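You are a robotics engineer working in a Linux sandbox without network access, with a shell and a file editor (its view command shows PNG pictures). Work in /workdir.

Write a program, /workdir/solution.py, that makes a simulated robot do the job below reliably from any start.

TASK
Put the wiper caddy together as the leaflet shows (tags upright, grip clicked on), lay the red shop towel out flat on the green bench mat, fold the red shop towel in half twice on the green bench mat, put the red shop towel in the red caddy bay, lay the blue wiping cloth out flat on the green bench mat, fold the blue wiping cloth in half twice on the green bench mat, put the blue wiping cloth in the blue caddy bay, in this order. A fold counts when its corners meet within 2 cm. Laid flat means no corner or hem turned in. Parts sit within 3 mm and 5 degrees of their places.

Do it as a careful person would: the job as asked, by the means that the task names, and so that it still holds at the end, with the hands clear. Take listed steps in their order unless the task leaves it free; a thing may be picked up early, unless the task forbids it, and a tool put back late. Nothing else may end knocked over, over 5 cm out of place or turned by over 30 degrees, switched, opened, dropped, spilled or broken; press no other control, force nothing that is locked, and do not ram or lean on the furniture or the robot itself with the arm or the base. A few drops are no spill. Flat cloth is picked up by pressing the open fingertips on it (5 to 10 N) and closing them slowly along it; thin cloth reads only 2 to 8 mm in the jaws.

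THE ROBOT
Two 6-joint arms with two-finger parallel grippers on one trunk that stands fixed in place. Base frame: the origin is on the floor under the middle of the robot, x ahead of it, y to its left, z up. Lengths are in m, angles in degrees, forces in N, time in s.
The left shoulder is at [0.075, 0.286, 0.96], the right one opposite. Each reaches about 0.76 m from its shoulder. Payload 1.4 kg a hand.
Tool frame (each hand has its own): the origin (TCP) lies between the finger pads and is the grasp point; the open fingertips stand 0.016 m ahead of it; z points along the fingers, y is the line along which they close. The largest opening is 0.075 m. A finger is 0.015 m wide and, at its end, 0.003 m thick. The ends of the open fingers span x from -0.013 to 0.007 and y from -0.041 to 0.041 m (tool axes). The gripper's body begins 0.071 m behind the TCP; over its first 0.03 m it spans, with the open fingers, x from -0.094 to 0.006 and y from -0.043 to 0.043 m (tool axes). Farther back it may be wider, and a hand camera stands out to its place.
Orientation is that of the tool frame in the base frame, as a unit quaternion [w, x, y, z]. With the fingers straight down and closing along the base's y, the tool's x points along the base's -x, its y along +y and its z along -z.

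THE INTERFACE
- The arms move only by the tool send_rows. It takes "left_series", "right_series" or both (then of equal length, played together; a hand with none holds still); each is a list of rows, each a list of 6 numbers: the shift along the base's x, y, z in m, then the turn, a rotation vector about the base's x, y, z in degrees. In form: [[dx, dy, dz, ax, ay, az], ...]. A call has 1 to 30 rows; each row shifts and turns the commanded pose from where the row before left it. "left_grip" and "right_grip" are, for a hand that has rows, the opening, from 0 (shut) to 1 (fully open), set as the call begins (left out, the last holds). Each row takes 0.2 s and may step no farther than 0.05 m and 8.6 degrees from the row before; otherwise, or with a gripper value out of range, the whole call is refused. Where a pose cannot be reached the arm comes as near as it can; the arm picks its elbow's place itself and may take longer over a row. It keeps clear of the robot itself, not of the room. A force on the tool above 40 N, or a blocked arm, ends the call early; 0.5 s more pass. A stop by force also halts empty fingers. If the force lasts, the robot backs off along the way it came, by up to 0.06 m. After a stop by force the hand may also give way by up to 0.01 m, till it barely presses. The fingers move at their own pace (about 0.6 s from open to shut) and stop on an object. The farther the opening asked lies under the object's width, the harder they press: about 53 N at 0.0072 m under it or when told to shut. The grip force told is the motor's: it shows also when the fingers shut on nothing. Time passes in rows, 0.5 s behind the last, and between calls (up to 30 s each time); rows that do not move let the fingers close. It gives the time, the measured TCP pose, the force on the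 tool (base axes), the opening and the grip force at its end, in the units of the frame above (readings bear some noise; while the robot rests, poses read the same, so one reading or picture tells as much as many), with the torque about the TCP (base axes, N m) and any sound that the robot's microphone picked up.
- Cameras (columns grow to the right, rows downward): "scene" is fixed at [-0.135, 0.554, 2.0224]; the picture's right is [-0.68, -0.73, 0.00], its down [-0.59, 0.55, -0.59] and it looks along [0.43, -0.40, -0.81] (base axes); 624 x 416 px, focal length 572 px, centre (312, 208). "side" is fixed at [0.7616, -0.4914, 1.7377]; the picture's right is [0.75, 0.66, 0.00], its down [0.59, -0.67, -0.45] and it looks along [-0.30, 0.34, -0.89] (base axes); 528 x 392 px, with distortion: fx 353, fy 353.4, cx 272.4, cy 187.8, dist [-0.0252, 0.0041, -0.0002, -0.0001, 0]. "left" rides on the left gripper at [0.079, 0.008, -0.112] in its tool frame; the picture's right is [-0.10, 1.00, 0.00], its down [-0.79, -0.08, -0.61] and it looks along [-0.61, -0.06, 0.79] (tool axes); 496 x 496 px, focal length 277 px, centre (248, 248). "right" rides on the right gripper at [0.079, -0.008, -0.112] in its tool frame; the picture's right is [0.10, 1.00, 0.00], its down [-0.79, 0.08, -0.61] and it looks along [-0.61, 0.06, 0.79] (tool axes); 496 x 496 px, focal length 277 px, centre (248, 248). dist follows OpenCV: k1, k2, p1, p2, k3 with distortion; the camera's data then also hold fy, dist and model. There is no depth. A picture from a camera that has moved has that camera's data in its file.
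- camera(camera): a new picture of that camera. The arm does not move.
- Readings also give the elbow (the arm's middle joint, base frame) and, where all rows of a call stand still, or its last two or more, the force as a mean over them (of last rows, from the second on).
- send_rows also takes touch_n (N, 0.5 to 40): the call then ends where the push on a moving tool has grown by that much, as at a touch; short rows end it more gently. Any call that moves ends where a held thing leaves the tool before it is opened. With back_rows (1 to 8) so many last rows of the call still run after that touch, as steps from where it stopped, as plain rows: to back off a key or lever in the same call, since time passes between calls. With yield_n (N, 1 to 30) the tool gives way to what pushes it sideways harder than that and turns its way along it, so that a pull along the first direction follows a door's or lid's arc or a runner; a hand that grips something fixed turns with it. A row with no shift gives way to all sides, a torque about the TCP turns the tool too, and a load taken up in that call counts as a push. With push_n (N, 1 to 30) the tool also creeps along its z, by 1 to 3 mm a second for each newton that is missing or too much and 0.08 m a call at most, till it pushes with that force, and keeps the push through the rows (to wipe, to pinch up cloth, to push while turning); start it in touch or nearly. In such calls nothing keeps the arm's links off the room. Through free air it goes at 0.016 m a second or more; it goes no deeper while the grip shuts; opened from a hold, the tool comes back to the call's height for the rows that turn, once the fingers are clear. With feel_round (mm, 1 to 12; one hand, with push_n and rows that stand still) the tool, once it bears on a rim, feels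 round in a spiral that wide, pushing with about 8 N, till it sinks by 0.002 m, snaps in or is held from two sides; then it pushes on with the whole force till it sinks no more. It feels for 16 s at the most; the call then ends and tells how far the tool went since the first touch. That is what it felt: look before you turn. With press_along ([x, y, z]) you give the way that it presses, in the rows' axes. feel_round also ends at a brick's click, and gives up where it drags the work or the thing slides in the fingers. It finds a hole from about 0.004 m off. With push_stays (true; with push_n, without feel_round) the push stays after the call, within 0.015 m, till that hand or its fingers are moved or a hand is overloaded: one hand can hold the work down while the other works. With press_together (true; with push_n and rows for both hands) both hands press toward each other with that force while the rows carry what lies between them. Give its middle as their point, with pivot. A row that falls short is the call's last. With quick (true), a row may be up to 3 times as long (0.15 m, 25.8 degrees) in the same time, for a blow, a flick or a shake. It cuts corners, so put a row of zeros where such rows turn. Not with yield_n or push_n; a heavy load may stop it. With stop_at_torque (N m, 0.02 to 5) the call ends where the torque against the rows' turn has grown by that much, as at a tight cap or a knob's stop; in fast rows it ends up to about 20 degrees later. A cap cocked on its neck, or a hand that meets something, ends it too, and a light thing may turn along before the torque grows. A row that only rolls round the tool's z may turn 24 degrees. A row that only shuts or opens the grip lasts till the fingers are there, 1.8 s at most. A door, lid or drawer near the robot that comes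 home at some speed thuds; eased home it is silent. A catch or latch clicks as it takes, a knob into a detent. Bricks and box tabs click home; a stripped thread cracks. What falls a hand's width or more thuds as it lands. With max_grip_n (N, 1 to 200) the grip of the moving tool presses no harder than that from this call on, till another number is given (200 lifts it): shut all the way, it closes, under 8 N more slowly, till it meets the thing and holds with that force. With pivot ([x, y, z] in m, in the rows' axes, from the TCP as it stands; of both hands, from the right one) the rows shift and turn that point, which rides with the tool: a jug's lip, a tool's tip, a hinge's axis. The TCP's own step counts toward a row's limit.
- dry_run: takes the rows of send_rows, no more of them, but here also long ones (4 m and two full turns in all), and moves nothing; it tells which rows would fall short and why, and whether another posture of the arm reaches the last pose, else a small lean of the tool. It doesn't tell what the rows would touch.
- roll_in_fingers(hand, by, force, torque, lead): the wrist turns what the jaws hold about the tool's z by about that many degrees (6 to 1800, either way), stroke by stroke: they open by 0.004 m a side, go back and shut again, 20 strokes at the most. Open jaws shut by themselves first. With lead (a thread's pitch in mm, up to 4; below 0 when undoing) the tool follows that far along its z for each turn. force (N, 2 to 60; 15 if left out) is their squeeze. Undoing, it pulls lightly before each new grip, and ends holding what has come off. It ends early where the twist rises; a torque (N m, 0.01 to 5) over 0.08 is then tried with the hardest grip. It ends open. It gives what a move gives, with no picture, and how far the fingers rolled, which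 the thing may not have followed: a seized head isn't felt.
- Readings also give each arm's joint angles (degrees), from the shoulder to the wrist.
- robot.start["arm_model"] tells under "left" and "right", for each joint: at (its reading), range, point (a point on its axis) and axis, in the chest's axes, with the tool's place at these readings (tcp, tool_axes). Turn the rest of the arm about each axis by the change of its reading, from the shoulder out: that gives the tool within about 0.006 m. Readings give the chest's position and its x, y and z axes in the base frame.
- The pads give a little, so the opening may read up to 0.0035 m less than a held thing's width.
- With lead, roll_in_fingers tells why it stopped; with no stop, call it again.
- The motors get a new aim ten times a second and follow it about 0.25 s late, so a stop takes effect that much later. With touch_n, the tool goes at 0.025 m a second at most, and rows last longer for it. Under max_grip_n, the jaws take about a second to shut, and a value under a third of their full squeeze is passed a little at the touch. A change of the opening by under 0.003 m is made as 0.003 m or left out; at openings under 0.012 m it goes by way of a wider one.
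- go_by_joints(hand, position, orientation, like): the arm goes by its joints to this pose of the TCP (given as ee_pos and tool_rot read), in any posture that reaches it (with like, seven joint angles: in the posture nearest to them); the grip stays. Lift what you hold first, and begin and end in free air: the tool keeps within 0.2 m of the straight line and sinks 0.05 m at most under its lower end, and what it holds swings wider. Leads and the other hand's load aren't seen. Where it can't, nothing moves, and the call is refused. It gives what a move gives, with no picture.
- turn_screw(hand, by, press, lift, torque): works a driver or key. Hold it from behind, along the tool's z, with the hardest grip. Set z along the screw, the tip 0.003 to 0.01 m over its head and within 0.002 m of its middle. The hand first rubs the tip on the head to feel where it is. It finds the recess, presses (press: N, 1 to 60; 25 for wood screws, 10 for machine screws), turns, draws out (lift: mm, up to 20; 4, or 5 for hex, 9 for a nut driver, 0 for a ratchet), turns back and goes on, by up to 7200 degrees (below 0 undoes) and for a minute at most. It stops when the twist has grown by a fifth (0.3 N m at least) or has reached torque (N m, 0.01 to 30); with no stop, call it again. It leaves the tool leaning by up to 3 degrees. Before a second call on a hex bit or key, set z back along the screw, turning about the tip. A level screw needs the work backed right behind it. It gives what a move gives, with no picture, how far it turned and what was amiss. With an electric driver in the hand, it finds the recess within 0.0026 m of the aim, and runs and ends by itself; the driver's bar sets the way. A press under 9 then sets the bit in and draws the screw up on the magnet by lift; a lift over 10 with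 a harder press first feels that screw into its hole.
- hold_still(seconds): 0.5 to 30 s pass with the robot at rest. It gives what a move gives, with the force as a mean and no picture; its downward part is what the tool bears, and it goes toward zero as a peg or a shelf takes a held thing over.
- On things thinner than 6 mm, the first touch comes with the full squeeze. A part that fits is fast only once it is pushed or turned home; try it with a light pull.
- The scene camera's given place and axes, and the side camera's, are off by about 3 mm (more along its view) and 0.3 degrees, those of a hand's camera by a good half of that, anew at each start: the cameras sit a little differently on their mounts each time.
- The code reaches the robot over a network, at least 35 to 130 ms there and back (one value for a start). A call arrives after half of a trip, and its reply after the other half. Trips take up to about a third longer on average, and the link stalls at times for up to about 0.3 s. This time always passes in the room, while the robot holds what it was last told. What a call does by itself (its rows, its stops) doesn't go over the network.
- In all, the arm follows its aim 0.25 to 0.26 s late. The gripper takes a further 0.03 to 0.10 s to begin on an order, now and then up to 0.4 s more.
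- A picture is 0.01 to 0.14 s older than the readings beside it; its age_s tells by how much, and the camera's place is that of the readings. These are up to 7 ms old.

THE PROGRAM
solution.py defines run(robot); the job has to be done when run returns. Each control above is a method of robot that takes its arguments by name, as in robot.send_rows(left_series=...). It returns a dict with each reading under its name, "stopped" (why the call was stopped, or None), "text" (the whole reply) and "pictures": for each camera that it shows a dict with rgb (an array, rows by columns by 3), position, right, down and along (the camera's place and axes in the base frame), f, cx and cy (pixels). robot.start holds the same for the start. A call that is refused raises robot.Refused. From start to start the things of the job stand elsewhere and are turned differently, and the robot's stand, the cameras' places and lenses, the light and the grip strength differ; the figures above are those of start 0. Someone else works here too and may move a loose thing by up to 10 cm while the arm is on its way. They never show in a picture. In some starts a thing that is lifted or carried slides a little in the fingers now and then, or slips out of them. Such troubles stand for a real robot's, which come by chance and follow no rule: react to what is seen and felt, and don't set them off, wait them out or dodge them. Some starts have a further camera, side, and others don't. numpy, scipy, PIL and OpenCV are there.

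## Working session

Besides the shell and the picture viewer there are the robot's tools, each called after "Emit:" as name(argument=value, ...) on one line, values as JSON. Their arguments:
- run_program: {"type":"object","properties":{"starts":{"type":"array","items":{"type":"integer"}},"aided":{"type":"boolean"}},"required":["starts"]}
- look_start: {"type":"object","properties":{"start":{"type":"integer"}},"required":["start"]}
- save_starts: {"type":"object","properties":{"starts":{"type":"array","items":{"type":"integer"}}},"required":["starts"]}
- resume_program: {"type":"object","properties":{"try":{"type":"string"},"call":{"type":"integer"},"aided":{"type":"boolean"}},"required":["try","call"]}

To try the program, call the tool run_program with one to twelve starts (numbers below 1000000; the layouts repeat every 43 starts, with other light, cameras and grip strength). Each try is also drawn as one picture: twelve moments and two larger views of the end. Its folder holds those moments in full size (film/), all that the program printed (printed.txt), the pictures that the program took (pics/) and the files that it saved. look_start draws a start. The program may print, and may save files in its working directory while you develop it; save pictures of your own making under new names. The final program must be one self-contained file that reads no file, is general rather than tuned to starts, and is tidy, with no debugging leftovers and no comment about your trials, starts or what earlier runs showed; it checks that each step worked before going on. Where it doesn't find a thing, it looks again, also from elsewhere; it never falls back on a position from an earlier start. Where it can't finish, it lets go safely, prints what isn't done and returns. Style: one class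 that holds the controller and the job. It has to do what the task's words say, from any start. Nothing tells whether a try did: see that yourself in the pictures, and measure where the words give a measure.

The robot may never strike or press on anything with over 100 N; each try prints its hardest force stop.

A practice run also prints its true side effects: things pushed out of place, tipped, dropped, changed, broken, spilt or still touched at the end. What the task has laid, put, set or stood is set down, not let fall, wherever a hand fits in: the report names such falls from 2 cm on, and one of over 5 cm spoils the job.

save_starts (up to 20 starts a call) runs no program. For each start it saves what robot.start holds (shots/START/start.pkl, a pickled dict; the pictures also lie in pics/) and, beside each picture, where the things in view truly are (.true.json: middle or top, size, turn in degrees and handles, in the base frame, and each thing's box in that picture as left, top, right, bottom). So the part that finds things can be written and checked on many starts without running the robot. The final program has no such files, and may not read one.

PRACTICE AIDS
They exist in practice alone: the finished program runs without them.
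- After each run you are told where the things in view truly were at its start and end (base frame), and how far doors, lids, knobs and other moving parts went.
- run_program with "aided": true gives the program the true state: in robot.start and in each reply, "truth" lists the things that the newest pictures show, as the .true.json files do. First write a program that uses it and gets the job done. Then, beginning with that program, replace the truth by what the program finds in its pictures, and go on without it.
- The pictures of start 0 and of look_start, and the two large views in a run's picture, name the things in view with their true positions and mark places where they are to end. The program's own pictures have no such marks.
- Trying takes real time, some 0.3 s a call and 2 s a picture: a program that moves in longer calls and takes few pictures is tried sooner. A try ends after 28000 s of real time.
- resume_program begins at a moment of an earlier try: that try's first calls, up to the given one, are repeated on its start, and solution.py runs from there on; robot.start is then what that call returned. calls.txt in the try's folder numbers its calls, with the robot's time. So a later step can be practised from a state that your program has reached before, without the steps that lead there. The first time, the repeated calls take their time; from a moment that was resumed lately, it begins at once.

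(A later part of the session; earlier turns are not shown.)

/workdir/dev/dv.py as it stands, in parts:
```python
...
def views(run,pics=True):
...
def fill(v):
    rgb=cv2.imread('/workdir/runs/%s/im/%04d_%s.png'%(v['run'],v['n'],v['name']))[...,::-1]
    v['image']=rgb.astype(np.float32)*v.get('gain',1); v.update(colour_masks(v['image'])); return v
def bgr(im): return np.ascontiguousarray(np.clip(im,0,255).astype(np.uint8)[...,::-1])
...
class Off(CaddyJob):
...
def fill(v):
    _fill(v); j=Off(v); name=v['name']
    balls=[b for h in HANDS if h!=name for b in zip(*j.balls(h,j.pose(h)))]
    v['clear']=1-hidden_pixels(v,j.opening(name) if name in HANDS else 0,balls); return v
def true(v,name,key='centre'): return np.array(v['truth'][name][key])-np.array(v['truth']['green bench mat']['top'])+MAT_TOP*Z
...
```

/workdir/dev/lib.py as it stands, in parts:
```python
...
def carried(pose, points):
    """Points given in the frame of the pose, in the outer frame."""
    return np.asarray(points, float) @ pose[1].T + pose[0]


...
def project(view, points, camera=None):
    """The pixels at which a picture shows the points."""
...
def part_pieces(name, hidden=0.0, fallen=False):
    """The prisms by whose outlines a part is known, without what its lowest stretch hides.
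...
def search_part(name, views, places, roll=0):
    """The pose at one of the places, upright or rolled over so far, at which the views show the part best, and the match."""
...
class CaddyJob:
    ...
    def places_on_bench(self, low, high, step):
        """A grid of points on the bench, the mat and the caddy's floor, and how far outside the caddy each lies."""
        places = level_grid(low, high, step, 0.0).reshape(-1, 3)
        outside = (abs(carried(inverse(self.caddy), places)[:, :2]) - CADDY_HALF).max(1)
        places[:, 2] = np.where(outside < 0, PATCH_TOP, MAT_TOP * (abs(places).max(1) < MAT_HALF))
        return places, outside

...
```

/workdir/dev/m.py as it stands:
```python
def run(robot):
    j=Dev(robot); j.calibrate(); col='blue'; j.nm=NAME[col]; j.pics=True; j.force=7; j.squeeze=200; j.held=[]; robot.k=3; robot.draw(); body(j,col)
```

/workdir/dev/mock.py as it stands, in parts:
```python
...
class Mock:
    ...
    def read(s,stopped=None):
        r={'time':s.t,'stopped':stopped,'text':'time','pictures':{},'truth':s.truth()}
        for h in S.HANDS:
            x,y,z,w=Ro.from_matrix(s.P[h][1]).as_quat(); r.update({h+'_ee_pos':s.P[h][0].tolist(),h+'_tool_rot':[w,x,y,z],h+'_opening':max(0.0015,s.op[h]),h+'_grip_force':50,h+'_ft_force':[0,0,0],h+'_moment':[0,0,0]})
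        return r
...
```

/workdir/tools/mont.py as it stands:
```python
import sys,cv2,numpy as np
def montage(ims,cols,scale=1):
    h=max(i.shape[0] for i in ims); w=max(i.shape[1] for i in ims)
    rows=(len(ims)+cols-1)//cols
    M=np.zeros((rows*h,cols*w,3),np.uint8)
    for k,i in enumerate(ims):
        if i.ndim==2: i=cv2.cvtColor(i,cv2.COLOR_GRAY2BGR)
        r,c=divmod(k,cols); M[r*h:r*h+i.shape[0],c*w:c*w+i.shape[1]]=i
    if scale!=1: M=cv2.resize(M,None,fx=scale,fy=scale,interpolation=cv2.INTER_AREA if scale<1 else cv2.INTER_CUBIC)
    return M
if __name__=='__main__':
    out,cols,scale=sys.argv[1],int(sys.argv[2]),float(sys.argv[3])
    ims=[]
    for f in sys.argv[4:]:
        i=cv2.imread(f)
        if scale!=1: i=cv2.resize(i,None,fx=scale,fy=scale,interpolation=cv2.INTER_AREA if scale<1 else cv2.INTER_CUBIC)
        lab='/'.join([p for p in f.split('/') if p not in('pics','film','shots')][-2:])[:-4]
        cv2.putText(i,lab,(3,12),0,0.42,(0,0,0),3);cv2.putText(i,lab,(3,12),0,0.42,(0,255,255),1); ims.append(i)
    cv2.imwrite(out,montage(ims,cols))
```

```bash
cd /workdir; cat src/20_core.py
```

```text
class CaddyJob:
    """The controller for both arms, and the job that it does with them."""

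    def __init__(self, robot):
        self.robot = robot
        self.reading = robot.start
        self.bench = (BENCH_HEIGHT * Z, np.eye(3))
        self.caddy = self.leaflet = None
        self.parts = {}
        self.empty_bays = list(BAY_X)
        self.overview = []
        self.random = np.random.default_rng(0)
        self.command = {hand: self.read_pose(hand) for hand in HANDS}
        self.joints = {hand: arm_joints(hand, self.command[hand])[0] for hand in HANDS}
        self.play = {hand: np.zeros(6) for hand in HANDS}
        self.error = {hand: np.zeros(len(ERROR_SPREAD)) for hand in HANDS}
        self.doubt = {hand: np.diag(ERROR_SPREAD ** 2) for hand in HANDS}
        self.mount_shift = {hand: np.zeros(3) for hand in HANDS}
        self.mount = {hand: compose(inverse(self.read_pose(hand)), self.given_camera(robot.start['pictures'][hand]))
                      for hand in HANDS}
        self.gains = dict.fromkeys(robot.start['pictures'])
        self.fixed = {name: None for name in robot.start['pictures'] if name not in HANDS}

    # ------------------------------------------------------------ where the hands are

    def read_pose(self, hand):
        """The tool's pose in the base frame as the motors tell it."""
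        w, x, y, z = self.reading[hand + '_tool_rot']
        return np.array(self.reading[hand + '_ee_pos'], float), Rotation.from_quat([x, y, z, w]).as_matrix()

    def to_bench(self, hand, pose):
        """Where the tool truly is when the motors read this pose."""
        error = error_terms(hand, pose, self.play[hand]) @ self.error[hand]
        return compose(inverse(self.bench), nudged(pose, error))

    def to_motors(self, hand, pose, rounds=2):
        """What the motors read when the tool truly has this pose."""
        read = true = compose(self.bench, pose)
        for _ in range(rounds):
            read = nudged(true, -error_terms(hand, read, self.play[hand]) @ self.error[hand])
        return read

    def pose(self, hand):
        return self.to_bench(hand, self.read_pose(hand))

    def aim(self, hand):
        return self.to_bench(hand, self.command[hand])

    def trail(self, hand):
        """How far the tool lags behind its command."""
        return self.aim(hand)[0] - self.pose(hand)[0]

    def opening(self, hand):
        return self.reading[hand + '_opening']

    def shoulder(self, hand):
        return carried(inverse(self.bench), ARM_FOOT * [1, SIDE[hand], 1])

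    def bearing(self, hand, point):
        return heading(point - self.shoulder(hand))

    def room(self, hand, pose):
        """The least room, in degrees, that a joint has left at this pose."""
        return np.degrees(arm_joints(hand, self.to_motors(hand, pose, 1))[1])

    def within_reach(self, hand, pose, room=2.0, ahead=0.0):
        """The pose, leaning toward or away from the shoulder as little as the arm needs,
        about the point that lies so far ahead of the TCP."""
        read = self.to_motors(hand, pose, 1)
        axis = np.radians(toward(self.bearing(hand, pose[0] - pose[1] @ WRIST_TO_TCP) - 90))
        best = -np.inf, 0
        for lean in sorted(range(-40, 91, 2), key=abs):
            leaning = nudged(read, np.r_[0, 0, 0, lean * self.bench[1] @ axis], carried(read, ahead * Z))
            left = np.degrees(arm_joints(hand, leaning)[1])
            if left >= min(room, best[0] + 0.5):
                best = left, lean
            if left >= room:
                break
        return nudged(pose, np.r_[0, 0, 0, best[1] * axis], carried(pose, ahead * Z))

    def balls(self, hand, pose):
        centres, radii = arm_balls(hand, compose(self.bench, pose))
        return carried(inverse(self.bench), centres), radii

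    def trunk_gap(self, hand, pose):
        centres, radii = arm_balls(hand, compose(self.bench, pose))
        return (np.maximum(centres[:, 0] - TRUNK_FRONT, centres[:, 2] - TRUNK_TOP) - radii)[:len(HAND_BALLS) + 2].min()

    def pushing(self, hand, pose, force):
        """The command under which the soft joints hold this pose while the fingertips exert the force."""
        axes, points, tool = arm_axes(hand, arm_joints(hand, self.to_motors(hand, pose))[0])
        give = np.cross(axes, carried(tool, FINGERTIP * Z) - points) @ (self.bench[1] @ force) / JOINT_STIFFNESS
        return self.to_bench(hand, nudged(tool, give @ np.c_[np.cross(axes, tool[0] - points), axes]))

    def arm_gap(self, poses):
        """The least distance between the two arms; a hand that is not named stays where it is."""
        return ball_gap(*[self.balls(hand, poses.get(hand) or self.pose(hand)) for hand in HANDS])

    def clear_of_each_other(self, poses):
        """The poses, leaning apart about their fingertips as little as the arms need."""
        for lean in range(0, 50, 2):
            leaning = {hand: nudged(pose, np.r_[0, 0, 0, np.radians(lean) * toward(-90 - 75 * SIDE[hand])],
                                    carried(pose, FINGERTIP * Z)) for hand, pose in poses.items()}
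            if self.arm_gap(leaning) > 0.012:
                return leaning
        return poses

    def reach_down(self, hand, point, yaw=None, room=4.0):
        """The most upright pose at a point; the yaw follows the arm unless it is given."""
        point = np.asarray(point, float)
        yaw = self.bearing(hand, point) if yaw is None else yaw
        return self.within_reach(hand, (point, hand_rotation(yaw)), room)

    def tips(self, hand):
        return carried(self.pose(hand), FINGERTIP * Z)

    def tips_pose(self, hand, point, rotation):
        """A pose with the fingertips at a point, as near the rotation as the arm can reach."""
        return self.within_reach(hand, (point - FINGERTIP * rotation[:, 2], rotation), 4.0, FINGERTIP)

    # ------------------------------------------------------------ moving

    def send(self, paths, openings=None, **options):
        """Run the hands through poses given as the motors read them; tells whether they got through."""
        count = len(next(iter(paths.values())))
        for part in np.array_split(np.arange(count), -(-count // 30)):
            poses = {hand: [self.command[hand]] + [path[i] for i in part] for hand, path in paths.items()}
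            arguments = dict(options)
            for hand, path in poses.items():
                arguments[hand + '_series'] = [np.r_[b[0] - a[0], np.degrees(to_rotvec(b[1] @ a[1].T))].tolist()
                                               for a, b in zip(path, path[1:])]
            for hand, width in (openings or {}).items():
                arguments[hand + '_grip'] = float(np.clip(width / FULL_OPENING, 0, 1))
            self.note(self.robot.send_rows(**arguments))
            short = re.search(r'\brows? (\d+)', self.reading['text'])
            for hand, path in poses.items():
                if 'lies on the row' in self.reading['text']:
                    line = [nudged(a, share * np.r_[b[0] - a[0], to_rotvec(b[1] @ a[1].T)])
                            for a, b in zip(path, path[1:]) for share in np.linspace(0, 1, 21)]
                    self.command[hand] = min(line, key=lambda pose: length(pose[0] - self.reading[hand + '_ee_pos']))
                elif self.reading['stopped']:
                    self.command[hand] = self.read_pose(hand)
                else:
                    self.command[hand] = path[min(int(short.group(1)), len(part))] if short else path[-1]
                    lack = re.search(hand + r' hand out of reach.*?short by ([\d.]+) m and ([\d.]+) deg', self.reading['text'])
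                    if lack:
                        way = twist_between(self.command[hand], self.read_pose(hand)).reshape(2, 3)
                        share = np.minimum(1, np.array(lack.groups(), float) * [1, np.pi / 180] / (length(way) + 1e-9))
                        self.command[hand] = nudged(self.command[hand], (way * share[:, None]).ravel())
            if self.reading['stopped'] or short:
                return False
        return True

    def note(self, reading):
        """Take in a reading, and follow on which side of its backlash each joint lies."""
        self.reading = reading
        for hand in HANDS:
            q = arm_joints(hand, self.read_pose(hand))[0]
            self.play[hand] = np.clip(self.play[hand] + (q - self.joints[hand]) / 0.004, -1, 1)
            self.joints[hand] = q

    def wrist_state(self, hand, pose):
        """Swing and yaw of a pose, the yaw counted so that the wrist never has to pass its stop."""
        swing, yaw = swing_and_yaw(pose[1])
        middle = self.bearing(hand, pose[0] - pose[1] @ WRIST_TO_TCP)
        return np.r_[np.degrees(swing), middle + wrap(yaw - middle)]

    def move(self, goals, speed=0.2, spin=38.0, openings=None, rest=0, **options):
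        """Move each hand in straight lines to its pose, or through its list of poses."""
        routes = {hand: [self.aim(hand)] + (goal if isinstance(goal, list) else [goal]) for hand, goal in goals.items()}
        paths = {hand: [] for hand in routes}
        for leg in range(len(next(iter(routes.values()))) - 1):
            ends = {hand: [np.r_[pose[0], self.wrist_state(hand, pose)] for pose in route[leg:leg + 2]]
                    for hand, route in routes.items()}
            seconds = max(max(length(b[:3] - a[:3]) / speed, length(b[3:] - a[3:]) / spin) for a, b in ends.values())
            rows = int(seconds / 0.2 + 0.98) or 1
            for row in range(rows):
                poses = {}
                for hand, (a, b) in ends.items():
                    state = a + (b - a) * (row + 1) / rows
                    rotation = from_rotvec(np.radians(state[3:6])) @ hand_rotation(state[6])
                    out = (state[:3] - self.shoulder(hand)) * [1, 1, 0]
                    position = state[:3] + max(0, NEAREST_REACH - length(out)) * unit(out)
                    poses[hand] = self.within_reach(hand, (position, rotation), 1.0)
                for hand, pose in self.clear_of_each_other(poses).items():
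                    paths[hand].append(self.inside_stops(hand, self.to_motors(hand, pose)))
        paths = self.subdivided(paths, 3 if options.get('quick') else 1)
        return self.send({hand: path + path[-1:] * rest for hand, path in paths.items()}, openings, **options)

    @staticmethod
    def inside_stops(hand, pose):
        q, room = arm_joints(hand, pose)
        return pose if room >= 0 else arm_axes(hand, np.clip(q, *JOINT_RANGE.T))[2]

    def move_on(self, goals, **options):
        """A short move that allows for how far each tool now trails its command."""
        trail = {hand: twist_between(self.pose(hand), self.aim(hand)) for hand in goals}
        return self.move({hand: [nudged(pose, trail[hand]) for pose in (goal if isinstance(goal, list) else [goal])]
                          for hand, goal in goals.items()}, **options)

    def subdivided(self, paths, allowance):
        """The paths with further rows put in wherever a step is too long for one."""
        last = {hand: self.command[hand] for hand in paths}
        finer = {hand: [] for hand in paths}
        for poses in zip(*paths.values()):
            steps = {hand: np.r_[pose[0] - last[hand][0], to_rotvec(pose[1] @ last[hand][1].T)]
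                     for hand, pose in zip(paths, poses)}
            rows = 1 + int(max(max(length(s[:3]) / 0.049, length(s[3:]) / 0.148) for s in steps.values()) / allowance)
            for hand, step in steps.items():
                finer[hand] += [nudged(last[hand], step * (row + 1) / rows) for row in range(rows)]
                last[hand] = finer[hand][-1]
        return finer

    def follow(self, steps, **options):
        """Move through steps, each of which gives a pose for every hand that takes part."""
        return self.move({hand: [step[hand] for step in steps] for hand in steps[0]}, **options)

    def shift(self, hands, shift, **options):
        return self.move({hand: shifted(self.aim(hand), shift) for hand in hands}, **options)

    def set_fingers(self, openings, rows=1, **options):
        return self.send({hand: [self.command[hand]] * rows for hand in openings}, openings, **options)

    def park_pose(self, hand):
        return self.reach_down(hand, at_height(self.shoulder(hand) + 0.24 * toward(35 * SIDE[hand]), 0.25))

    def park(self, *hands):
        self.move({hand: self.park_pose(hand) for hand in hands})

    # ------------------------------------------------------------ seeing

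    @staticmethod
    def given_camera(picture):
        axes = np.array([picture['right'], picture['down'], picture['along']], float).T
        return np.array(picture['position'], float), Rotation.from_matrix(axes).as_matrix()

    def make_view(self, name, picture):
        """A picture with its colour masks and the best known place of its camera."""
        lens = picture.get('dist')
        if self.gains[name] is None:
            self.gains[name] = white_balance(picture['rgb'])
        image = picture['rgb'].astype(np.float32) * (1 if self.gains[name] is None else self.gains[name])
        view = {'name': name, 'image': image, **colour_masks(image),
                'focus': np.array([picture['f'], picture.get('fy', picture['f'])], float),
                'centre': np.array([picture['cx'], picture['cy']], float) - 0.5,
                'lens': np.zeros(2) if lens is None else np.array(lens[:2], float)}
        if name in HANDS:
            view['tool'] = self.to_bench(name, compose(self.given_camera(picture), inverse(self.mount[name])))
            view['camera'] = compose(view['tool'], shifted(self.mount[name], self.mount_shift[name]))
        else:
            view['camera'] = self.fixed[name] or compose(inverse(self.bench), self.given_camera(picture))
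        balls = [ball for hand in HANDS if hand != name for ball in zip(*self.balls(hand, self.pose(hand)))]
        view['clear'] = 1 - hidden_pixels(view, self.opening(name) if name in HANDS else 0, balls)
        return view

    def picture(self, name):
        return self.make_view(name, self.robot.camera(camera=name)['pictures'][name])

    def look(self, hand):
        """A picture from a hand, placed by the mat and the caddy in it; the arm's error is learnt from that.
        If it shows the mat far from where that is expected, the arm is given time to settle."""
        terms = np.kron(np.eye(2), self.bench[1].T) @ error_terms(hand, self.read_pose(hand), self.play[hand])
        for patience in (2, 3, 4, 0):
            view = self.picture(hand)
            fits = []
            for doubt in (self.doubt[hand], self.doubt[hand] + np.diag(ERROR_SPREAD ** 2)):
                if not fits or fits[0]['strays'] > 0.2 * fits[0]['support']:
                    covariance = terms @ doubt @ terms.T + np.diag(POSE_NOISE ** 2)
                    fits.append({'doubt': doubt, 'covariance': covariance, **self.register(view, view['tool'][0], covariance)})
            fit = fits[-1] if fits[-1]['support'] > 1.15 * fits[0]['support'] + 25 else fits[0]
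            if fit is fits[0] or not patience:
                break
            say('ASTRAY', [(f['support'], f['strays']) for f in fits], np.degrees(fit['twist'][3:]).round(1))
            self.note(self.robot.hold_still(seconds=patience))
        if fit is fits[0] and length(self.read_pose(hand)[0] - self.command[hand][0]) > 0.016:
            self.command[hand] = self.read_pose(hand)
        spread = fit['doubt'] @ terms.T
        gain = np.linalg.solve(np.eye(6) + fit['information'] @ fit['covariance'], fit['information'])
        self.error[hand] = self.error[hand] + spread @ np.linalg.solve(fit['covariance'], fit['twist'])
        self.doubt[hand] = fit['doubt'] - spread @ ((gain + gain.T) / 2) @ spread.T
        self.caddy = fit['caddy']
        return {**view, 'tool': nudged(view['tool'], fit['twist']), 'camera': fit['camera'], 'caddy moved': fit['caddy moved'], 'support': fit['support']}

    def open_edges(self, view, colour):
        """The outline points of a colour that the caddy's walls and parts do not cause."""
        pixels = outline_points(view, view[colour])
        if self.caddy is None or not len(pixels):
            return pixels
        parts = covered(view, [box_corners(place, PART_SIZE[name]) for name, place in self.parts.items()])
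        pixels = pixels[sample(parts, pixels) == 0]
        at_rim = carried(inverse(self.caddy), on_plane(view, pixels, CADDY_TOP))[:, :2]
        outside = (abs(at_rim) - CADDY_HALF).max(1)
        return pixels[outside > 0.015] if colour == 'green' else pixels[outside < -0.012]

    def register(self, view, about, covariance):
        """Fit the camera's place, and the caddy's, to the edges of the mat and the bays' coloured floors.
        The fit also tells how many of the mat's edge points support it, and how many stray."""
        edges = {colour: self.open_edges(view, colour) for colour in ['green'] + self.empty_bays}

        def places(x):
            return nudged(view['camera'], x[:6], about), self.caddy and nudged(self.caddy, np.array([x[6], x[7], 0, 0, 0, x[8]]))

        def misfit(x):
            camera, caddy = places(x)
            off = [rectangle_misfit(view, edges['green'], camera, (MAT_TOP * Z, np.eye(3)), MAT_HALF)]
            return np.concatenate(off + [rectangle_misfit(view, edges[colour], camera, bay_floor(caddy, colour), PATCH_HALF) + 0.2
                                         for colour in self.empty_bays if caddy])

        joint = np.diag(np.r_[np.zeros(6), 0.002, 0.002, 0.01] ** 2)
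        joint[:6, :6] = covariance
        widest = max(4.0, 1.5 * view['focus'][0] * np.sqrt(np.diag(covariance)[3:].max()))
        scales = np.r_[np.geomspace(widest, 0.7, int(4 * np.log(widest / 0.7))), 0.7]
        x, information, off = robust_fit(misfit, joint, scales)
        if (abs(off) < 1).sum() < 40:
            x, information = 0 * x, 0 * information
        on_mat, on_floors = np.split(abs(off) < 1.5, [len(edges['green'])])
        loose = information[6:, 6:] + np.linalg.inv(joint[6:, 6:])
        return {'twist': x[:6], 'camera': places(x)[0], 'caddy': places(x)[1], 'support': on_mat.sum(), 'strays': (~on_mat).sum(),
                'information': information[:6, :6] - information[:6, 6:] @ np.linalg.solve(loose, information[6:, :6]),
                'caddy moved': (~on_floors).sum() > on_floors.sum() + 25}

    @staticmethod
    def match_rectangles(views, rectangles, low, high, yaws):
        """The level pose that best lays coloured rectangles (colour, x of the middle, half size)
        over what the views show, and the share of them that is seen."""
        step = 0.006
        grid = level_grid(low, high, step, PATCH_TOP)
        seen = {colour: np.max([sample(view[colour], project(view, grid)) for view in views], 0).astype(np.float32)
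                for colour, _, _ in rectangles}
        around = level_grid([-0.27, -0.27], [0.271, 0.271], step, 0.0)
        best = None
        for yaw in yaws:
            score = 0
            for colour, middle, half in rectangles:
                off = (abs((around @ turn(Z, yaw))[..., :2] - [middle, 0]) - half).max(-1)
                kernel = (off < 0) - 0.5 * ((off >= 0) & (off < 0.025))
                score = score + cv2.filter2D(seen[colour], -1, kernel / (off < 0).sum(), borderType=cv2.BORDER_CONSTANT)
            if best is None or score.max() > best[0]:
                best = score.max(), at_height(grid.reshape(-1, 3)[score.argmax()], 0.0), turn(Z, yaw)
        return best[1:], best[0] / len(rectangles)

    def find_mat(self):
        """Set the bench frame on the green mat."""
        views = [self.picture(name) for name in self.fixed]
        for attempt in range(4):
            mat, share = self.match_rectangles(views, [('green', 0.0, MAT_HALF)], (0.0, -0.9), (1.0, 0.9), range(-42, 43, 3))
            if share > 0.75:
                break
            hand = HANDS[attempt % 2]
            self.move({hand: self.reach_down(hand, [0.35, 0.1 * SIDE[hand] * (attempt // 2 * 2 + 1), 0.36])})
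            views.append(self.picture(hand))
            self.park(hand)
        else:
            raise RuntimeError('the green mat is not to be seen')
        edges = [outline_points(view, view['green'], 2) for view in views]

        def place(x):
            return nudged(mat, np.array([x[0], x[1], 0, 0, 0, x[2]]))

        def misfit(x):
            return np.concatenate([rectangle_misfit(view, pixels, view['camera'], shifted(place(x), MAT_TOP * Z), MAT_HALF)
                                   for view, pixels in zip(views, edges)])

        self.bench = compose(self.bench, place(robust_fit(misfit, np.diag([0.02, 0.02, 0.05]) ** 2, [8, 6, 4, 4])[0]))

    def find_caddy(self):
        """Find the caddy by the coloured floors of its bays; gives a view of it."""
        bays = [(colour, x, PATCH_HALF) for colour, x in BAY_X.items()]
        for target in ((0.02, -0.25, 0), (0.1, -0.36, 0), (0.0, -0.14, 0)):
            self.fly({'right': self.view_pose('right', target, 0.46, 0, 14)})
            self.caddy = None
            caddy, share = self.match_rectangles([self.look('right')], bays, (-0.35, -0.7), (0.45, 0.7), range(-180, 180, 4))
            if share > 0.6:
                self.caddy = caddy
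                return self.look('right')
        raise RuntimeError('the caddy is not to be seen')

    def view_pose(self, hand, target, distance, yaw=None, slant=8.0):
        """A pose from which the hand's camera sees the target clear of the fingers, slant degrees off plumb."""
        target = np.asarray(target, float)
        yaw = self.bearing(hand, target) if yaw is None else yaw
        sight = turn(Y, -14) @ Z
        for lean in sorted(range(-45, 70, 3), key=abs):
            rotation = turn(toward(self.bearing(hand, target) - 90), lean) @ hand_rotation(yaw, slant - 14)
            pose = target - rotation @ (distance * sight + self.mount[hand][0]), rotation
            joints, room = arm_joints(hand, self.to_motors(hand, pose, 1))
            if room > 0.05 and joints[2] > STEADY_ELBOW and length((pose[0] - self.shoulder(hand))[:2]) > NEAREST_REACH + 0.02:
                return pose
        return self.reach_down(hand, target + (distance - 0.1) * Z)

    def calibrate(self):
        """Find the mat and the caddy, and learn each arm's and each camera's error from pictures of them."""
        self.park(*HANDS)
        self.find_mat()
        views = []
        for hand in HANDS:
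            ahead = self.bearing(hand, np.zeros(3))
            for target, distance, yaw, slant in (((0, 0, 0), 0.46, 0, 14), ((0.02, 0, 0), 0.36, 55, 14),
                                                 ((-0.03, 0, 0), 0.34, -55, 14), ((0, 0.12 * SIDE[hand], 0), 0.36, 0, 35)):
                self.move({hand: self.view_pose(hand, target, distance, ahead + yaw, slant)})
                views.append(self.look(hand))
            if hand == 'left':
                self.park(hand)
        views = [views[0], views[4], self.find_caddy()]
        self.park('right')
        for name in self.fixed:
            view = self.picture(name)
            fit = self.register(view, view['camera'][0], np.diag([0.012] * 3 + [0.008] * 3) ** 2)
            self.fixed[name] = view['camera'] = fit['camera']
            views.append(view)
        self.leaflet = search_leaflet(views)
```

```bash
cd /workdir; cat src/15_parts.py; sed -n 1,75p src/10_head.py
```

```text
# ---------------------------------------------------------------- the caddy's parts

def prism(outline, half_depth):
    return np.vstack([np.add(outline, half_depth), np.subtract(outline, half_depth)])


def part_pieces(name, hidden=0.0, fallen=False):
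    """The prisms by whose outlines a part is known, without what its lowest stretch hides.
    A part's frame has its origin under the part's middle and x along it."""
    if name == 'divider' and fallen:
        half = np.array([(0.096, 0, 0), (0.096, 0, 0.046), (0.035, 0, 0.082)])
        return [prism(np.r_[half, half[::-1] * [-1, 1, 1]], 0.0025 * Y)]
    if name == 'divider':
        return [prism([(x0, 0, z0), (x1, 0, z1)], 0.0025 * Y) for x0, z0, x1, z1 in
                ((-0.035, 0.084, 0.035, 0.084), (-0.096, 0.046, -0.05, 0.07), (0.05, 0.07, 0.096, 0.046))]
    if name == 'grip':
        half = np.array([(0.044, 0.007, 0), (0.043, 0.0115, 0.022), (0.041, 0.0075, 0.026)])
        end = np.r_[half, half[::-1] * [1, -1, 1]]
        return [np.r_[end, end * [-1, 1, 1]]]
    return [prism([(-0.03, 0, hidden), (0.03, 0, hidden), (0.03, 0, 0.07), (-0.03, 0, 0.07)], 0.002 * Y)]


def part_holds(name):
    """Where the jaws can take a fallen part: the point between them, the line along which they close, and the width."""
    if name == 'grip':
        return [(np.array([x, 0, 0.013]), turn(X, roll) @ Y, 0.03) for roll in range(0, 180, 6) for x in (0, 0.02, -0.02)]
    if name == 'divider':
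        return [(np.array([x, 0, 0.029]), turn(Y, 140 * x) @ Z, 0.058) for x in (-0.068, 0.068)] + [(0.06 * Z, Y, 0.005)]
    return [(0.024 * Z, X, 0.06), (0.05 * Z, Y, 0.004), (0.02 * Z, Y, 0.004)]


def resting(name, rotation):
    """The pose of a part that is turned so and rests on a level surface, over the origin."""
    corners = part_pieces(name, fallen=True)[0] @ rotation.T
    return -at_height(corners.mean(0), corners[:, 2].min()), rotation


def top_grasp(name):
    """The tool's pose, in a plate's frame, for holding it from straight above."""
    return (0.52 * PART_SIZE[name][2] + FINGERTIP) * Z, FINGERS_DOWN


def part_tone(name, view):
    """An image in which the part stands out from what is around it by about 1."""
    if name not in view:
        r, g, b = np.moveaxis(cv2.GaussianBlur(view['image'], (0, 0), 0.8) + 25, 2, 0)
        view[name] = {'divider': 5 * np.log(b), 'grip': -1.5 * np.log(np.max([r, g, b], 0)),
                      'red tag': 1.4 * np.log(r / g), 'blue tag': 1.9 * np.log(2 * b / (r + g))}[name]
    return view[name]


def outline_match(name, pieces, views, poses, reach):
    """For many poses (an array of positions, one of rotations): how well the views show the part's outline there."""
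    total, seen = 0, 0.15
    for view in views:
        tone, clear = part_tone(name, view), view['clear'].astype(np.float32)
        contrasts, shown, weights = [], [], []
        for piece in pieces:
            corners = project(view, poses[0][:, None] + piece @ poses[1].transpose(0, 2, 1))
            rings = np.arange(len(piece)).reshape(2, -1)
            first = corners[:, np.r_[rings.ravel(), rings[0]]]
            along = corners[:, np.r_[np.roll(rings, 1, 1).ravel(), rings[1]]] - first
            normal = unit(along[..., ::-1] * [1, -1])
            beside = normal @ corners.transpose(0, 2, 1) - (normal * first).sum(-1, keepdims=True)
            outward = (beside.max(-1) < 0.01) * 1.0 - (beside.min(-1) > -0.01)
            points = first + along * np.linspace(0.1, 0.9, 5)[:, None, None, None]
            step = reach * outward[..., None] * normal
            contrasts.append(np.tanh(sample(tone, points - step) - sample(tone, points + step)))
            shown.append(sample(clear, points + 2 * step) * sample(clear, points - 2 * step))
            weights.append(np.sqrt(length(along)) * abs(outward))
        weights = np.hstack(weights)
        weights = np.dstack(shown) * weights / (5 * weights.sum(1, keepdims=True) + 1e-9)
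        total, seen = total + (np.dstack(contrasts) * weights).sum((0, 2)), seen + weights.sum((0, 2))
    return total / seen


def fit_part(name, pieces, views, pose, spread):
    """The pose near the given one that matches the views best, and the match. The spread tells how
    far it may be off, as shifts along and turns about the part's own axes."""
    random = np.random.default_rng(0)
    middle, covariance = np.zeros(6), np.diag(np.square(spread))
    for reach in np.r_[np.linspace(3, 1.5, 6), [1.5] * 4]:
        twists = random.multivariate_normal(middle, covariance, 200, check_valid='ignore')
        poses = carried(pose, twists[:, :3]), pose[1] @ Rotation.from_rotvec(twists[:, 3:]).as_matrix()
        match = outline_match(name, pieces, views, poses, reach)
        best = np.argsort(0.002 * ((twists / np.maximum(spread, 1e-5)) ** 2).sum(1) - match)[:20]
        middle, covariance = twists[best].mean(0), np.cov(twists[best].T) + 0.15 * covariance
    return compose(pose, (middle[:3], from_rotvec(middle[3:]))), match[best].mean()


def fit_standing_part(name, views, pose):
    pieces = part_pieces(name, STAND_DEPTH)
    return fit_part(name, pieces, views, pose, [0.003, 0.003, 0, 0, 0, 0.006 / PART_SIZE[name][0]])


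def search_part(name, views, places, roll=0):
    """The pose at one of the places, upright or rolled over so far, at which the views show the part best, and the match."""
    rest = resting(name, turn(X, roll))
    pieces = [carried(rest, piece) for piece in (part_pieces(name, fallen=True) if roll else part_pieces(name, STAND_DEPTH))]
    inner = np.vstack([0.6 * piece + 0.4 * piece.mean(0) for piece in pieces])
    widest = np.ones([161 if roll else 15 if name == 'divider' else 81] * 2, np.uint8)
    lacks = [view['clear'] * (1 - np.tanh(cv2.dilate(cv2.morphologyEx(part_tone(name, view), cv2.MORPH_TOPHAT, widest), disc(2))))
             for view in views]

    def promise(points):
        lack = [sample(image, project(view, points)) for view, image in zip(views, lacks)]
        seen = np.sum([sample(view['clear'], project(view, points)) for view in views], 0)
        return (seen - np.sum(lack, 0)) / (seen + 0.3) if roll else (1 - np.max(lack, 0)) * (seen > 0)

    places = places[np.argsort(-promise(places + pieces[0].mean(0)))[:2500]]
    leads = []
    for yaw in np.arange(0, 360 if roll else 180, 0.7 / PART_SIZE[name][0]):
        likely = places[np.argsort(-promise(places[:, None] + inner @ turn(Z, -yaw)).mean(1))[:1200 if roll else 400]]
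        match = outline_match(name, pieces, views, (likely, turn(Z, yaw)[None]), 2.5)
        leads.append((match.max(), (likely[match.argmax()], turn(Z, yaw))))
    leads.sort(key=lambda lead: -lead[0])
    aslant = 0.15 * (0 < roll < 75)
    spread = [0.003, 0.003, 0.0007 + aslant / 100, aslant, aslant, 0.006 / PART_SIZE[name][0]]
    pose, match = max((fit_part(name, pieces, views, pose, spread) for _, pose in leads[:4]), key=lambda fit: fit[1])
    return compose(pose, rest), match


def lettering_up(name, views, pose):
    """A fallen tag's pose, counted that way round in which its lettering is at the top."""
    face = np.array([(x, 0, z) for x in np.linspace(-0.018, 0.018, 13) for z in np.linspace(0.042, 0.062, 8)])
    return min((pose, compose(pose, (PART_SIZE[name][2] * Z, turn(Y, 180)))),
               key=lambda pose: sum(sample(part_tone(name, view), project(view, carried(pose, face))).mean() for view in views))


def search_leaflet(views):
    """The pose of the leaflet, which leans back beyond the mat: the middle of its lower edge, with z up along it."""
    _, width, height = LEAFLET_SIZE
    sheet = [prism([(0, -width / 2, 0), (0, width / 2, 0), (0, width / 2, height), (0, -width / 2, height)], 0.001 * X)]
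    places = level_grid((0.17, -0.25), (0.42, 0.25), 0.008, 0.001).reshape(-1, 3)
    rotations = [turn(Z, yaw) @ turn(Y, LEAFLET_LEAN) for yaw in range(-24, 25, 2)]
    match = np.array([outline_match('divider', sheet, views, (places, rotation[None]), 4.0) for rotation in rotations])
    rotation, place = np.unravel_index(match.argmax(), match.shape)
    return places[place], rotations[rotation]
"""Assemble the wiper caddy, then spread, fold and stow the two cloths.

Places are in metres in the bench frame: its origin is on the bench top under
the middle of the green mat, x runs away from the robot, y to its left, z up.
A pose is a pair (position, rotation matrix).
"""
import itertools
import re

import cv2
import numpy as np
from scipy.ndimage import gaussian_filter1d, maximum_filter1d
from scipy.optimize import least_squares, minimize
from scipy.spatial.transform import Rotation

HANDS = ('left', 'right')
SIDE = {'left': 1, 'right': -1}
OTHER = {'left': 'right', 'right': 'left'}
X, Y, Z = np.eye(3)

# The robot.
FINGERS_DOWN = np.diag([-1.0, 1.0, -1.0])
ARM_FOOT = np.array([0.06, 0.3, 0.96])
SHOULDER_OFFSET, UPPER_ARM, WRIST_LINK = 0.02, 0.264, 0.074
FOREARM = np.array([0.245, 0.0, 0.06])
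WRIST_TO_TCP = np.array([0.044, 0.0, 0.1663])
TOOL_IN_WRIST = np.array([[0.0, 0.0, 1.0], [0.0, 1.0, 0.0], [-1.0, 0.0, 0.0]])
JOINT_RANGE = np.radians([[-148, 173], [-88, 118], [30, 175], [-88, 88], [2, 178], [-118, 118]])
JOINT_STIFFNESS = np.array([80.0, 80.0, 80.0, 10.0, 10.0, 10.0])
TRUNK_FRONT, TRUNK_TOP, NEAREST_REACH = 0.16, 0.9, 0.17
STEADY_ELBOW = np.radians(47)
FULL_OPENING = 0.075
FINGERTIP = 0.016
# Balls (x, y, z in the tool frame, radius) that cover the fingers, the gripper and its camera.
HAND_BALLS = np.array([[-0.003, 0, 0.0, 0.018], [-0.02, 0, -0.03, 0.03], [-0.02, 0.025, -0.065, 0.03],
                       [-0.02, -0.025, -0.065, 0.03], [-0.072, 0.025, -0.065, 0.03], [-0.072, -0.025, -0.065, 0.03],
                       [-0.048, 0, -0.11, 0.036], [-0.048, 0, -0.16, 0.036], [0.03, 0, -0.118, 0.014],
                       [0.077, 0, -0.118, 0.018]])
FINGER_OUTLINE = np.array([[0.004, 0, 0.018], [0.004, 0.003, 0.018], [0.003, 0.029, -0.056], [0.003, 0.029, -0.07],
                           [0.003, 0, -0.07], [-0.05, 0, -0.028], [-0.095, 0, -0.045]])
BODY_OUTLINE = np.array([[0.003, 0, -0.052], [0.003, 0.05, -0.052], [0.0, 0.05, -0.11], [0.0, 0, -0.11]])
# Spread of the terms that make up an arm's pose error, as error_terms() orders them.
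ERROR_SPREAD = np.r_[[0.03] * 6, [0.01] * 3, [0.012] * 2, [0.0025] * 3, 0.0023, [0.0005] * 5,
                     [0.012] * 3, [0.003] * 12, [0.0005] * 3]
POSE_NOISE = np.r_[[0.0007] * 3, [0.0015] * 3]

# The bench, the mat, the caddy and the leaflet.
BENCH_HEIGHT = 0.74
MAT_HALF, MAT_TOP, MAT_COLOUR = 0.165, 0.002, np.array([0.65, 1.0, 0.8])
PATCH_HALF, PATCH_TOP = np.array([0.06, 0.065]), 0.005
BAY_X = {'red': -0.0972, 'blue': 0.0972}
CADDY_HALF, CADDY_TOP = np.array([0.193, 0.1]), 0.05
CADDY_WALLS = [((0, 0.0985, 0), (0.386, 0.003, 0.05)), ((0, -0.0985, 0), (0.386, 0.003, 0.05)),
               ((0.1915, 0, 0), (0.003, 0.2, 0.05)), ((-0.1915, 0, 0), (0.003, 0.2, 0.05))]
LEAFLET_SIZE, LEAFLET_LEAN = (0.02, 0.42, 0.306), 30

# The caddy's parts: their sizes, how high their feet are in their stands, and how much of them a stand hides.
PART_SIZE = {'divider': (0.192, 0.005, 0.084), 'grip': (0.09, 0.024, 0.026),
             'red tag': (0.06, 0.004, 0.07), 'blue tag': (0.06, 0.004, 0.07)}
PART_FOOT = {'divider': 0.006, 'grip': 0.0, 'red tag': 0.006, 'blue tag': 0.006}
STAND_DEPTH = 0.02
# Where their feet belong in the caddy's frame (place and yaw), and how high above that they begin to go in.
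PART_SEAT = {'divider': ((0, 0, 0.004), 90), 'grip': ((0, 0, 0.074), 90),
             'red tag': ((-0.0997, 0.1028, 0.004), 0), 'blue tag': ((0.0997, 0.1028, 0.004), 0)}
PART_MOUTH = {'divider': 0.046, 'grip': 0.014, 'red tag': 0.032, 'blue tag': 0.032}
# How far they may be rolled over when they have fallen, the likeliest first.
PART_ROLLS = {'divider': (90, 70, 50, 25), 'grip': (78, 180), 'red tag': (90, 65, 45, 20), 'blue tag': (90, 65, 45, 20)}
PART_MATCH = 0.36
CARRY_HEIGHT = 0.19
# What the right hand looks at to find them, and its yaw for each.
OVERVIEW = (((0.0, -0.12, 0), 20), ((0.2, -0.08, 0), 20), ((0.25, -0.35, 0), -5), ((0.15, -0.48, 0), -45), ((-0.04, -0.5, 0), -75))

# The cloths, and the part of the bench that is mapped to find them.
CLOTH_SIDE, CLOTH_TOP = 0.27, 0.004
FOLDED_SIZE = CLOTH_SIDE / np.array([(1, 1), (2, 1), (2, 2)])
```

```bash
cd /workdir; cat dev/t40.py; sed -n 1,80p dev/dv.py; grep -nE "look|INSPECT|DROP" runs/047_start150/dev.txt | sed -n 18,32p | cut -c1-120; cat dev/go.sh; cat build.sh
```

```text
from dv import *
import lib,glob,re,time
lib.say=lambda *a:None
D=[]
for d in sorted(glob.glob('/workdir/runs/045_*'))[:11]:
    run=d.split('/')[-1]; V=views(run,False); L=open(d+'/dev.txt').read().split('\n')
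    for i,l in [(i,l) for i,l in enumerate(L) if l.startswith('INSPECT grip 0.') and float(l.split()[2])>0.3][:2]:
        ns=[int(x.split()[0]) for x in L[:i] if ' look ' in x][-2:]
        p=np.array([float(x) for x in re.search(r'\[(.*?)\]',l).group(1).split()]); yaw=float(l.split()[-1])
        p[2]=0.002 if abs(p[:2]).max()<0.165 else 0
        D.append(([fill(V[n]) for n in ns],(p,turn(Z,yaw))))
def model(P):
    L3,w,L1,z1,z2,L2,W,w2=P/1000
    half=np.array([(L3,w,0),(L1,W,z1),(L1,W,z2),(L2,w2,0.026)]); ring=np.r_[half,half[::-1]*[1,-1,1]]
    return [np.r_[ring,ring*[-1,1,1]]]
P=np.array([42,7.5,43,18,22,41,12,8.0]); sp=np.array([0.002,0.002,0.0005,0,0,0.03])
for it in range(3):
    D=[(v,fit_part('grip',model(P),v,(at_height(p[0],0.002*(abs(p[0][:2]).max()<0.165)),p[1]),sp)[0]) for v,p in D]
    sc=lambda P:np.mean([outline_match('grip',model(P),v,(p[0][None],p[1][None]),1.5)[0] for v,p in D])
    for k in list(range(8))*2:
        P=max((P+np.eye(8)[k]*d for d in (-2,-1,-.5,0,.5,1,2)),key=sc)
    print(P,sc(P))
pc=model(P)
for v,p in D:
    o=[]
    for roll in (0,77,-77,180):
        R=turn(X,roll); c=pc[0]@R.T; c=c-at_height(c.mean(0),c[:,2].min())
        o.append(fit_part('grip',[c],v,(at_height(p[0],0.002*(abs(p[0][:2]).max()<0.165)),p[1]),sp*[1,1.5,2,0,0,1])[1])
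    print(np.round(o,2),(p[0][2]*1000).round(1),end=' ')
import sys,pickle,cv2,numpy as np
sys.path.insert(0,'/workdir/dev'); sys.path.insert(0,'/workdir/tools')
from lib import *
from mont import montage
from logbot import load
np.set_printoptions(precision=4,suppress=True,linewidth=200)
def views(run,pics=True):
    out={}
    with open('/workdir/runs/%s/views.pkl'%run,'rb') as f:
        while True:
            try: v=pickle.load(f)
            except Exception: break
            out[v['n']]=v
    for v in out.values(): v['run']=run; v['gain']=next((u['gain'] for u in out.values() if u['name']==v['name'] and u.get('gain') is not None),1)
    if pics:
        for v in out.values(): fill(v)
    return out
def fill(v):
    rgb=cv2.imread('/workdir/runs/%s/im/%04d_%s.png'%(v['run'],v['n'],v['name']))[...,::-1]
    v['image']=rgb.astype(np.float32)*v.get('gain',1); v.update(colour_masks(v['image'])); return v
def bgr(im): return np.ascontiguousarray(np.clip(im,0,255).astype(np.uint8)[...,::-1])
def label(i,t,y=12):
    cv2.putText(i,t,(3,y),0,0.42,(0,0,0),3);cv2.putText(i,t,(3,y),0,0.42,(0,255,255),1); return i
class Off(CaddyJob):
    def __init__(s,v):
        s.bench=v['bench']; s.caddy=v['caddy']; s.v=v
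        s.play={h:np.zeros(6) for h in HANDS}; s.error={h:np.zeros(len(ERROR_SPREAD)) for h in HANDS}
    def pose(s,h): return s.v['hands'][h][0]
    def opening(s,h): return s.v['hands'][h][1]
_fill=fill
def fill(v):
    _fill(v); j=Off(v); name=v['name']
    balls=[b for h in HANDS if h!=name for b in zip(*j.balls(h,j.pose(h)))]
    v['clear']=1-hidden_pixels(v,j.opening(name) if name in HANDS else 0,balls); return v
def true(v,name,key='centre'): return np.array(v['truth'][name][key])-np.array(v['truth']['green bench mat']['top'])+MAT_TOP*Z
NAME = {'red': 'red shop towel', 'blue': 'blue wiping cloth'}
38:INSPECT divider 0.59 [-0.063 -0.483  0.007] 2 [0.21, 0.27, 0.31, 0.38] true [-0.064 -0.483  0.048] yaw 2.0 tilt 0
42:42 look right support 0 innov [1.2 0.5 0.2] [ 0.02 -0.01  0.12] caddy [  39.6 -306. ] -0.16
51:DROP divider (0.0, -0.05)
54:52 look right support 200 innov [ 0.1 -0.5 -0.3] [0.07 0.05 0.07] caddy [  40.2 -305.1] 0.03
56:54 look right support 125 innov [-0.7 -0.  -0.2] [-0.01  0.11  0.08] caddy [  40.6 -304.9] -0.03
58:56 look right support 22 innov [-1.  -0.4  0.7] [-0.02  0.01  0.07] caddy [  41.3 -303.8] 0.09
60:58 look right support 0 innov [-0.1  0.3  0.2] [-0.01  0.01  0.1 ] caddy [  42.  -305.4] -0.01
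62:60 look right support 0 innov [-0.1 -0.8  0.5] [-0.09 -0.04 -0.07] caddy [  42.  -305.1] 0.17
64:62 look right support 135 innov [ 0.4 -0.1 -0.5] [-0.02  0.21 -0.11] caddy [  40.3 -305.2] -0.01
66:64 look right support 212 innov [-0.5  0.6 -0.2] [-0.08 -0.14 -0.07] caddy [  41.1 -304.9] -0.03
67:INSPECT divider 0.14 [-0.065 -0.177  0.005] 35 [0.31, 0.33, 0.36, 0.37] true [-0.003  0.013  0.004] yaw 43.0 tilt 90
73:66 look right support 25 innov [-2.2 -0.8 -0.7] [-0.06  0.19  0.05] caddy [  40.6 -304.9] 0.01
75:68 look right support 64 innov [-0.7 -0.3 -0.5] [0.01 0.11 0.09] caddy [  40.6 -304.9] 0.01
76:INSPECT grip 0.77 [ 0.243 -0.129 -0.001] 82 [0.69, 0.72] true [ 0.242 -0.129  0.013] yaw 82.0 tilt 0
80:70 look right support 40 innov [-2.  -1.5 -1.7] [0.   0.25 0.05] caddy [  40.6 -304.9] 0.01
cd /workdir; M=dev/m.py; grep -q "calibrate" exp/r.py && M=""
./build.sh "$@" exp/r.py $M && python3 dev/mock.py ${MS:-1} && ./build.sh "$@" exp/r.py dev/guard.py
#!/bin/bash
# usage: build.sh [experiment.py]   (no argument: the final program)
cd /workdir
if [ -n "$1" ]; then cat src/[1-8]*.py dev/devtail.py "$@" > solution.py; else cat src/*.py > solution.py; fi
cat src/[1-8]*.py > dev/lib.py
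python3 -m py_compile solution.py
```

```bash
cd /workdir; cat src/[1-8]*.py > dev/lib.py; cat > dev/t41.py <<'E'
from dv import *
import lib,re
lib.say=lambda *a:None
ims=[]
for s in (150,147,141,144):
    run='047_start%d'%s; V=views(run,False); L=open('/workdir/runs/%s/dev.txt'%run).read().split('\n')
    i=next(i for i,l in enumerate(L) if l.startswith('DROP div'))
    ns=[int(x.split()[0]) for x in L[i:] if ' look ' in x][:5]
    vs=[fill(V[n]) for n in ns]; j=Off(vs[0])
    t=true(vs[0],'divider') if 'divider' in vs[0]['truth'] else None
    if t is None: print(vs[0]['truth'].keys()); t=true(vs[0],[k for k in vs[0]['truth'] if 'divider' in k and 'stand' not in k][0])
    near=j.places_on_bench(t-0.02,t+0.02,0.004)[0]
    places=j.places_on_bench((-0.18, -0.66), (0.45, 0.2), 0.004)[0]
    for roll in (90,70):
        p,m=search_part('divider',vs,near,roll); print(s,t,roll,carried(p,0.042*Z),m)
    q,m=search_part('divider',vs,places,90); print('all',carried(q,0.042*Z),m)
    for v in vs[:2]:
        im=bgr(v['image'])
        for pp,c in ((p,(0,255,255)),(q,(0,0,255))):
            cv2.polylines(im,[project(v,carried(pp,part_pieces('divider',fallen=True)[0][:6])).astype(np.int32)],True,c)
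        ims.append(cv2.resize(im,(372,372)))
cv2.imwrite('/workdir/v/a.png',np.vstack([np.hstack(ims[:4]),np.hstack(ims[4:])]))
E
cd dev; python3 t41.py
```

```text
150 [-0.003  0.013  0.004] 90 [-0.0027  0.0142  0.0045] 0.8209434846440308
150 [-0.003  0.013  0.004] 70 [-0.0039  0.0105  0.0152] 0.811978212102769
all [ 0.3414 -0.1451  0.0023] 0.4373681744566089
147 [ 0.097 -0.038  0.004] 90 [ 0.0991 -0.0357  0.0043] 0.7807702865684758
147 [ 0.097 -0.038  0.004] 70 [ 0.0936 -0.0405  0.0158] 0.7855445642742933
all [ 0.3101 -0.0957  0.0032] 0.42122373273910396
141 [ 0.11  -0.097  0.019] 90 [ 0.113  -0.0937  0.0058] 0.4603899149313368
141 [ 0.11  -0.097  0.019] 70 [ 0.1107 -0.0946  0.02  ] 0.793332447943006
all [ 0.3068 -0.1407  0.0031] 0.4228192049259628
144 [ 0.184 -0.125  0.02 ] 90 [ 0.1902 -0.1222  0.0036] 0.4986800431190952
144 [ 0.184 -0.125  0.02 ] 70 [ 0.1835 -0.1241  0.0211] 0.8239284570592244
all [ 0.3789 -0.2218  0.0029] 0.4250244682763863
```

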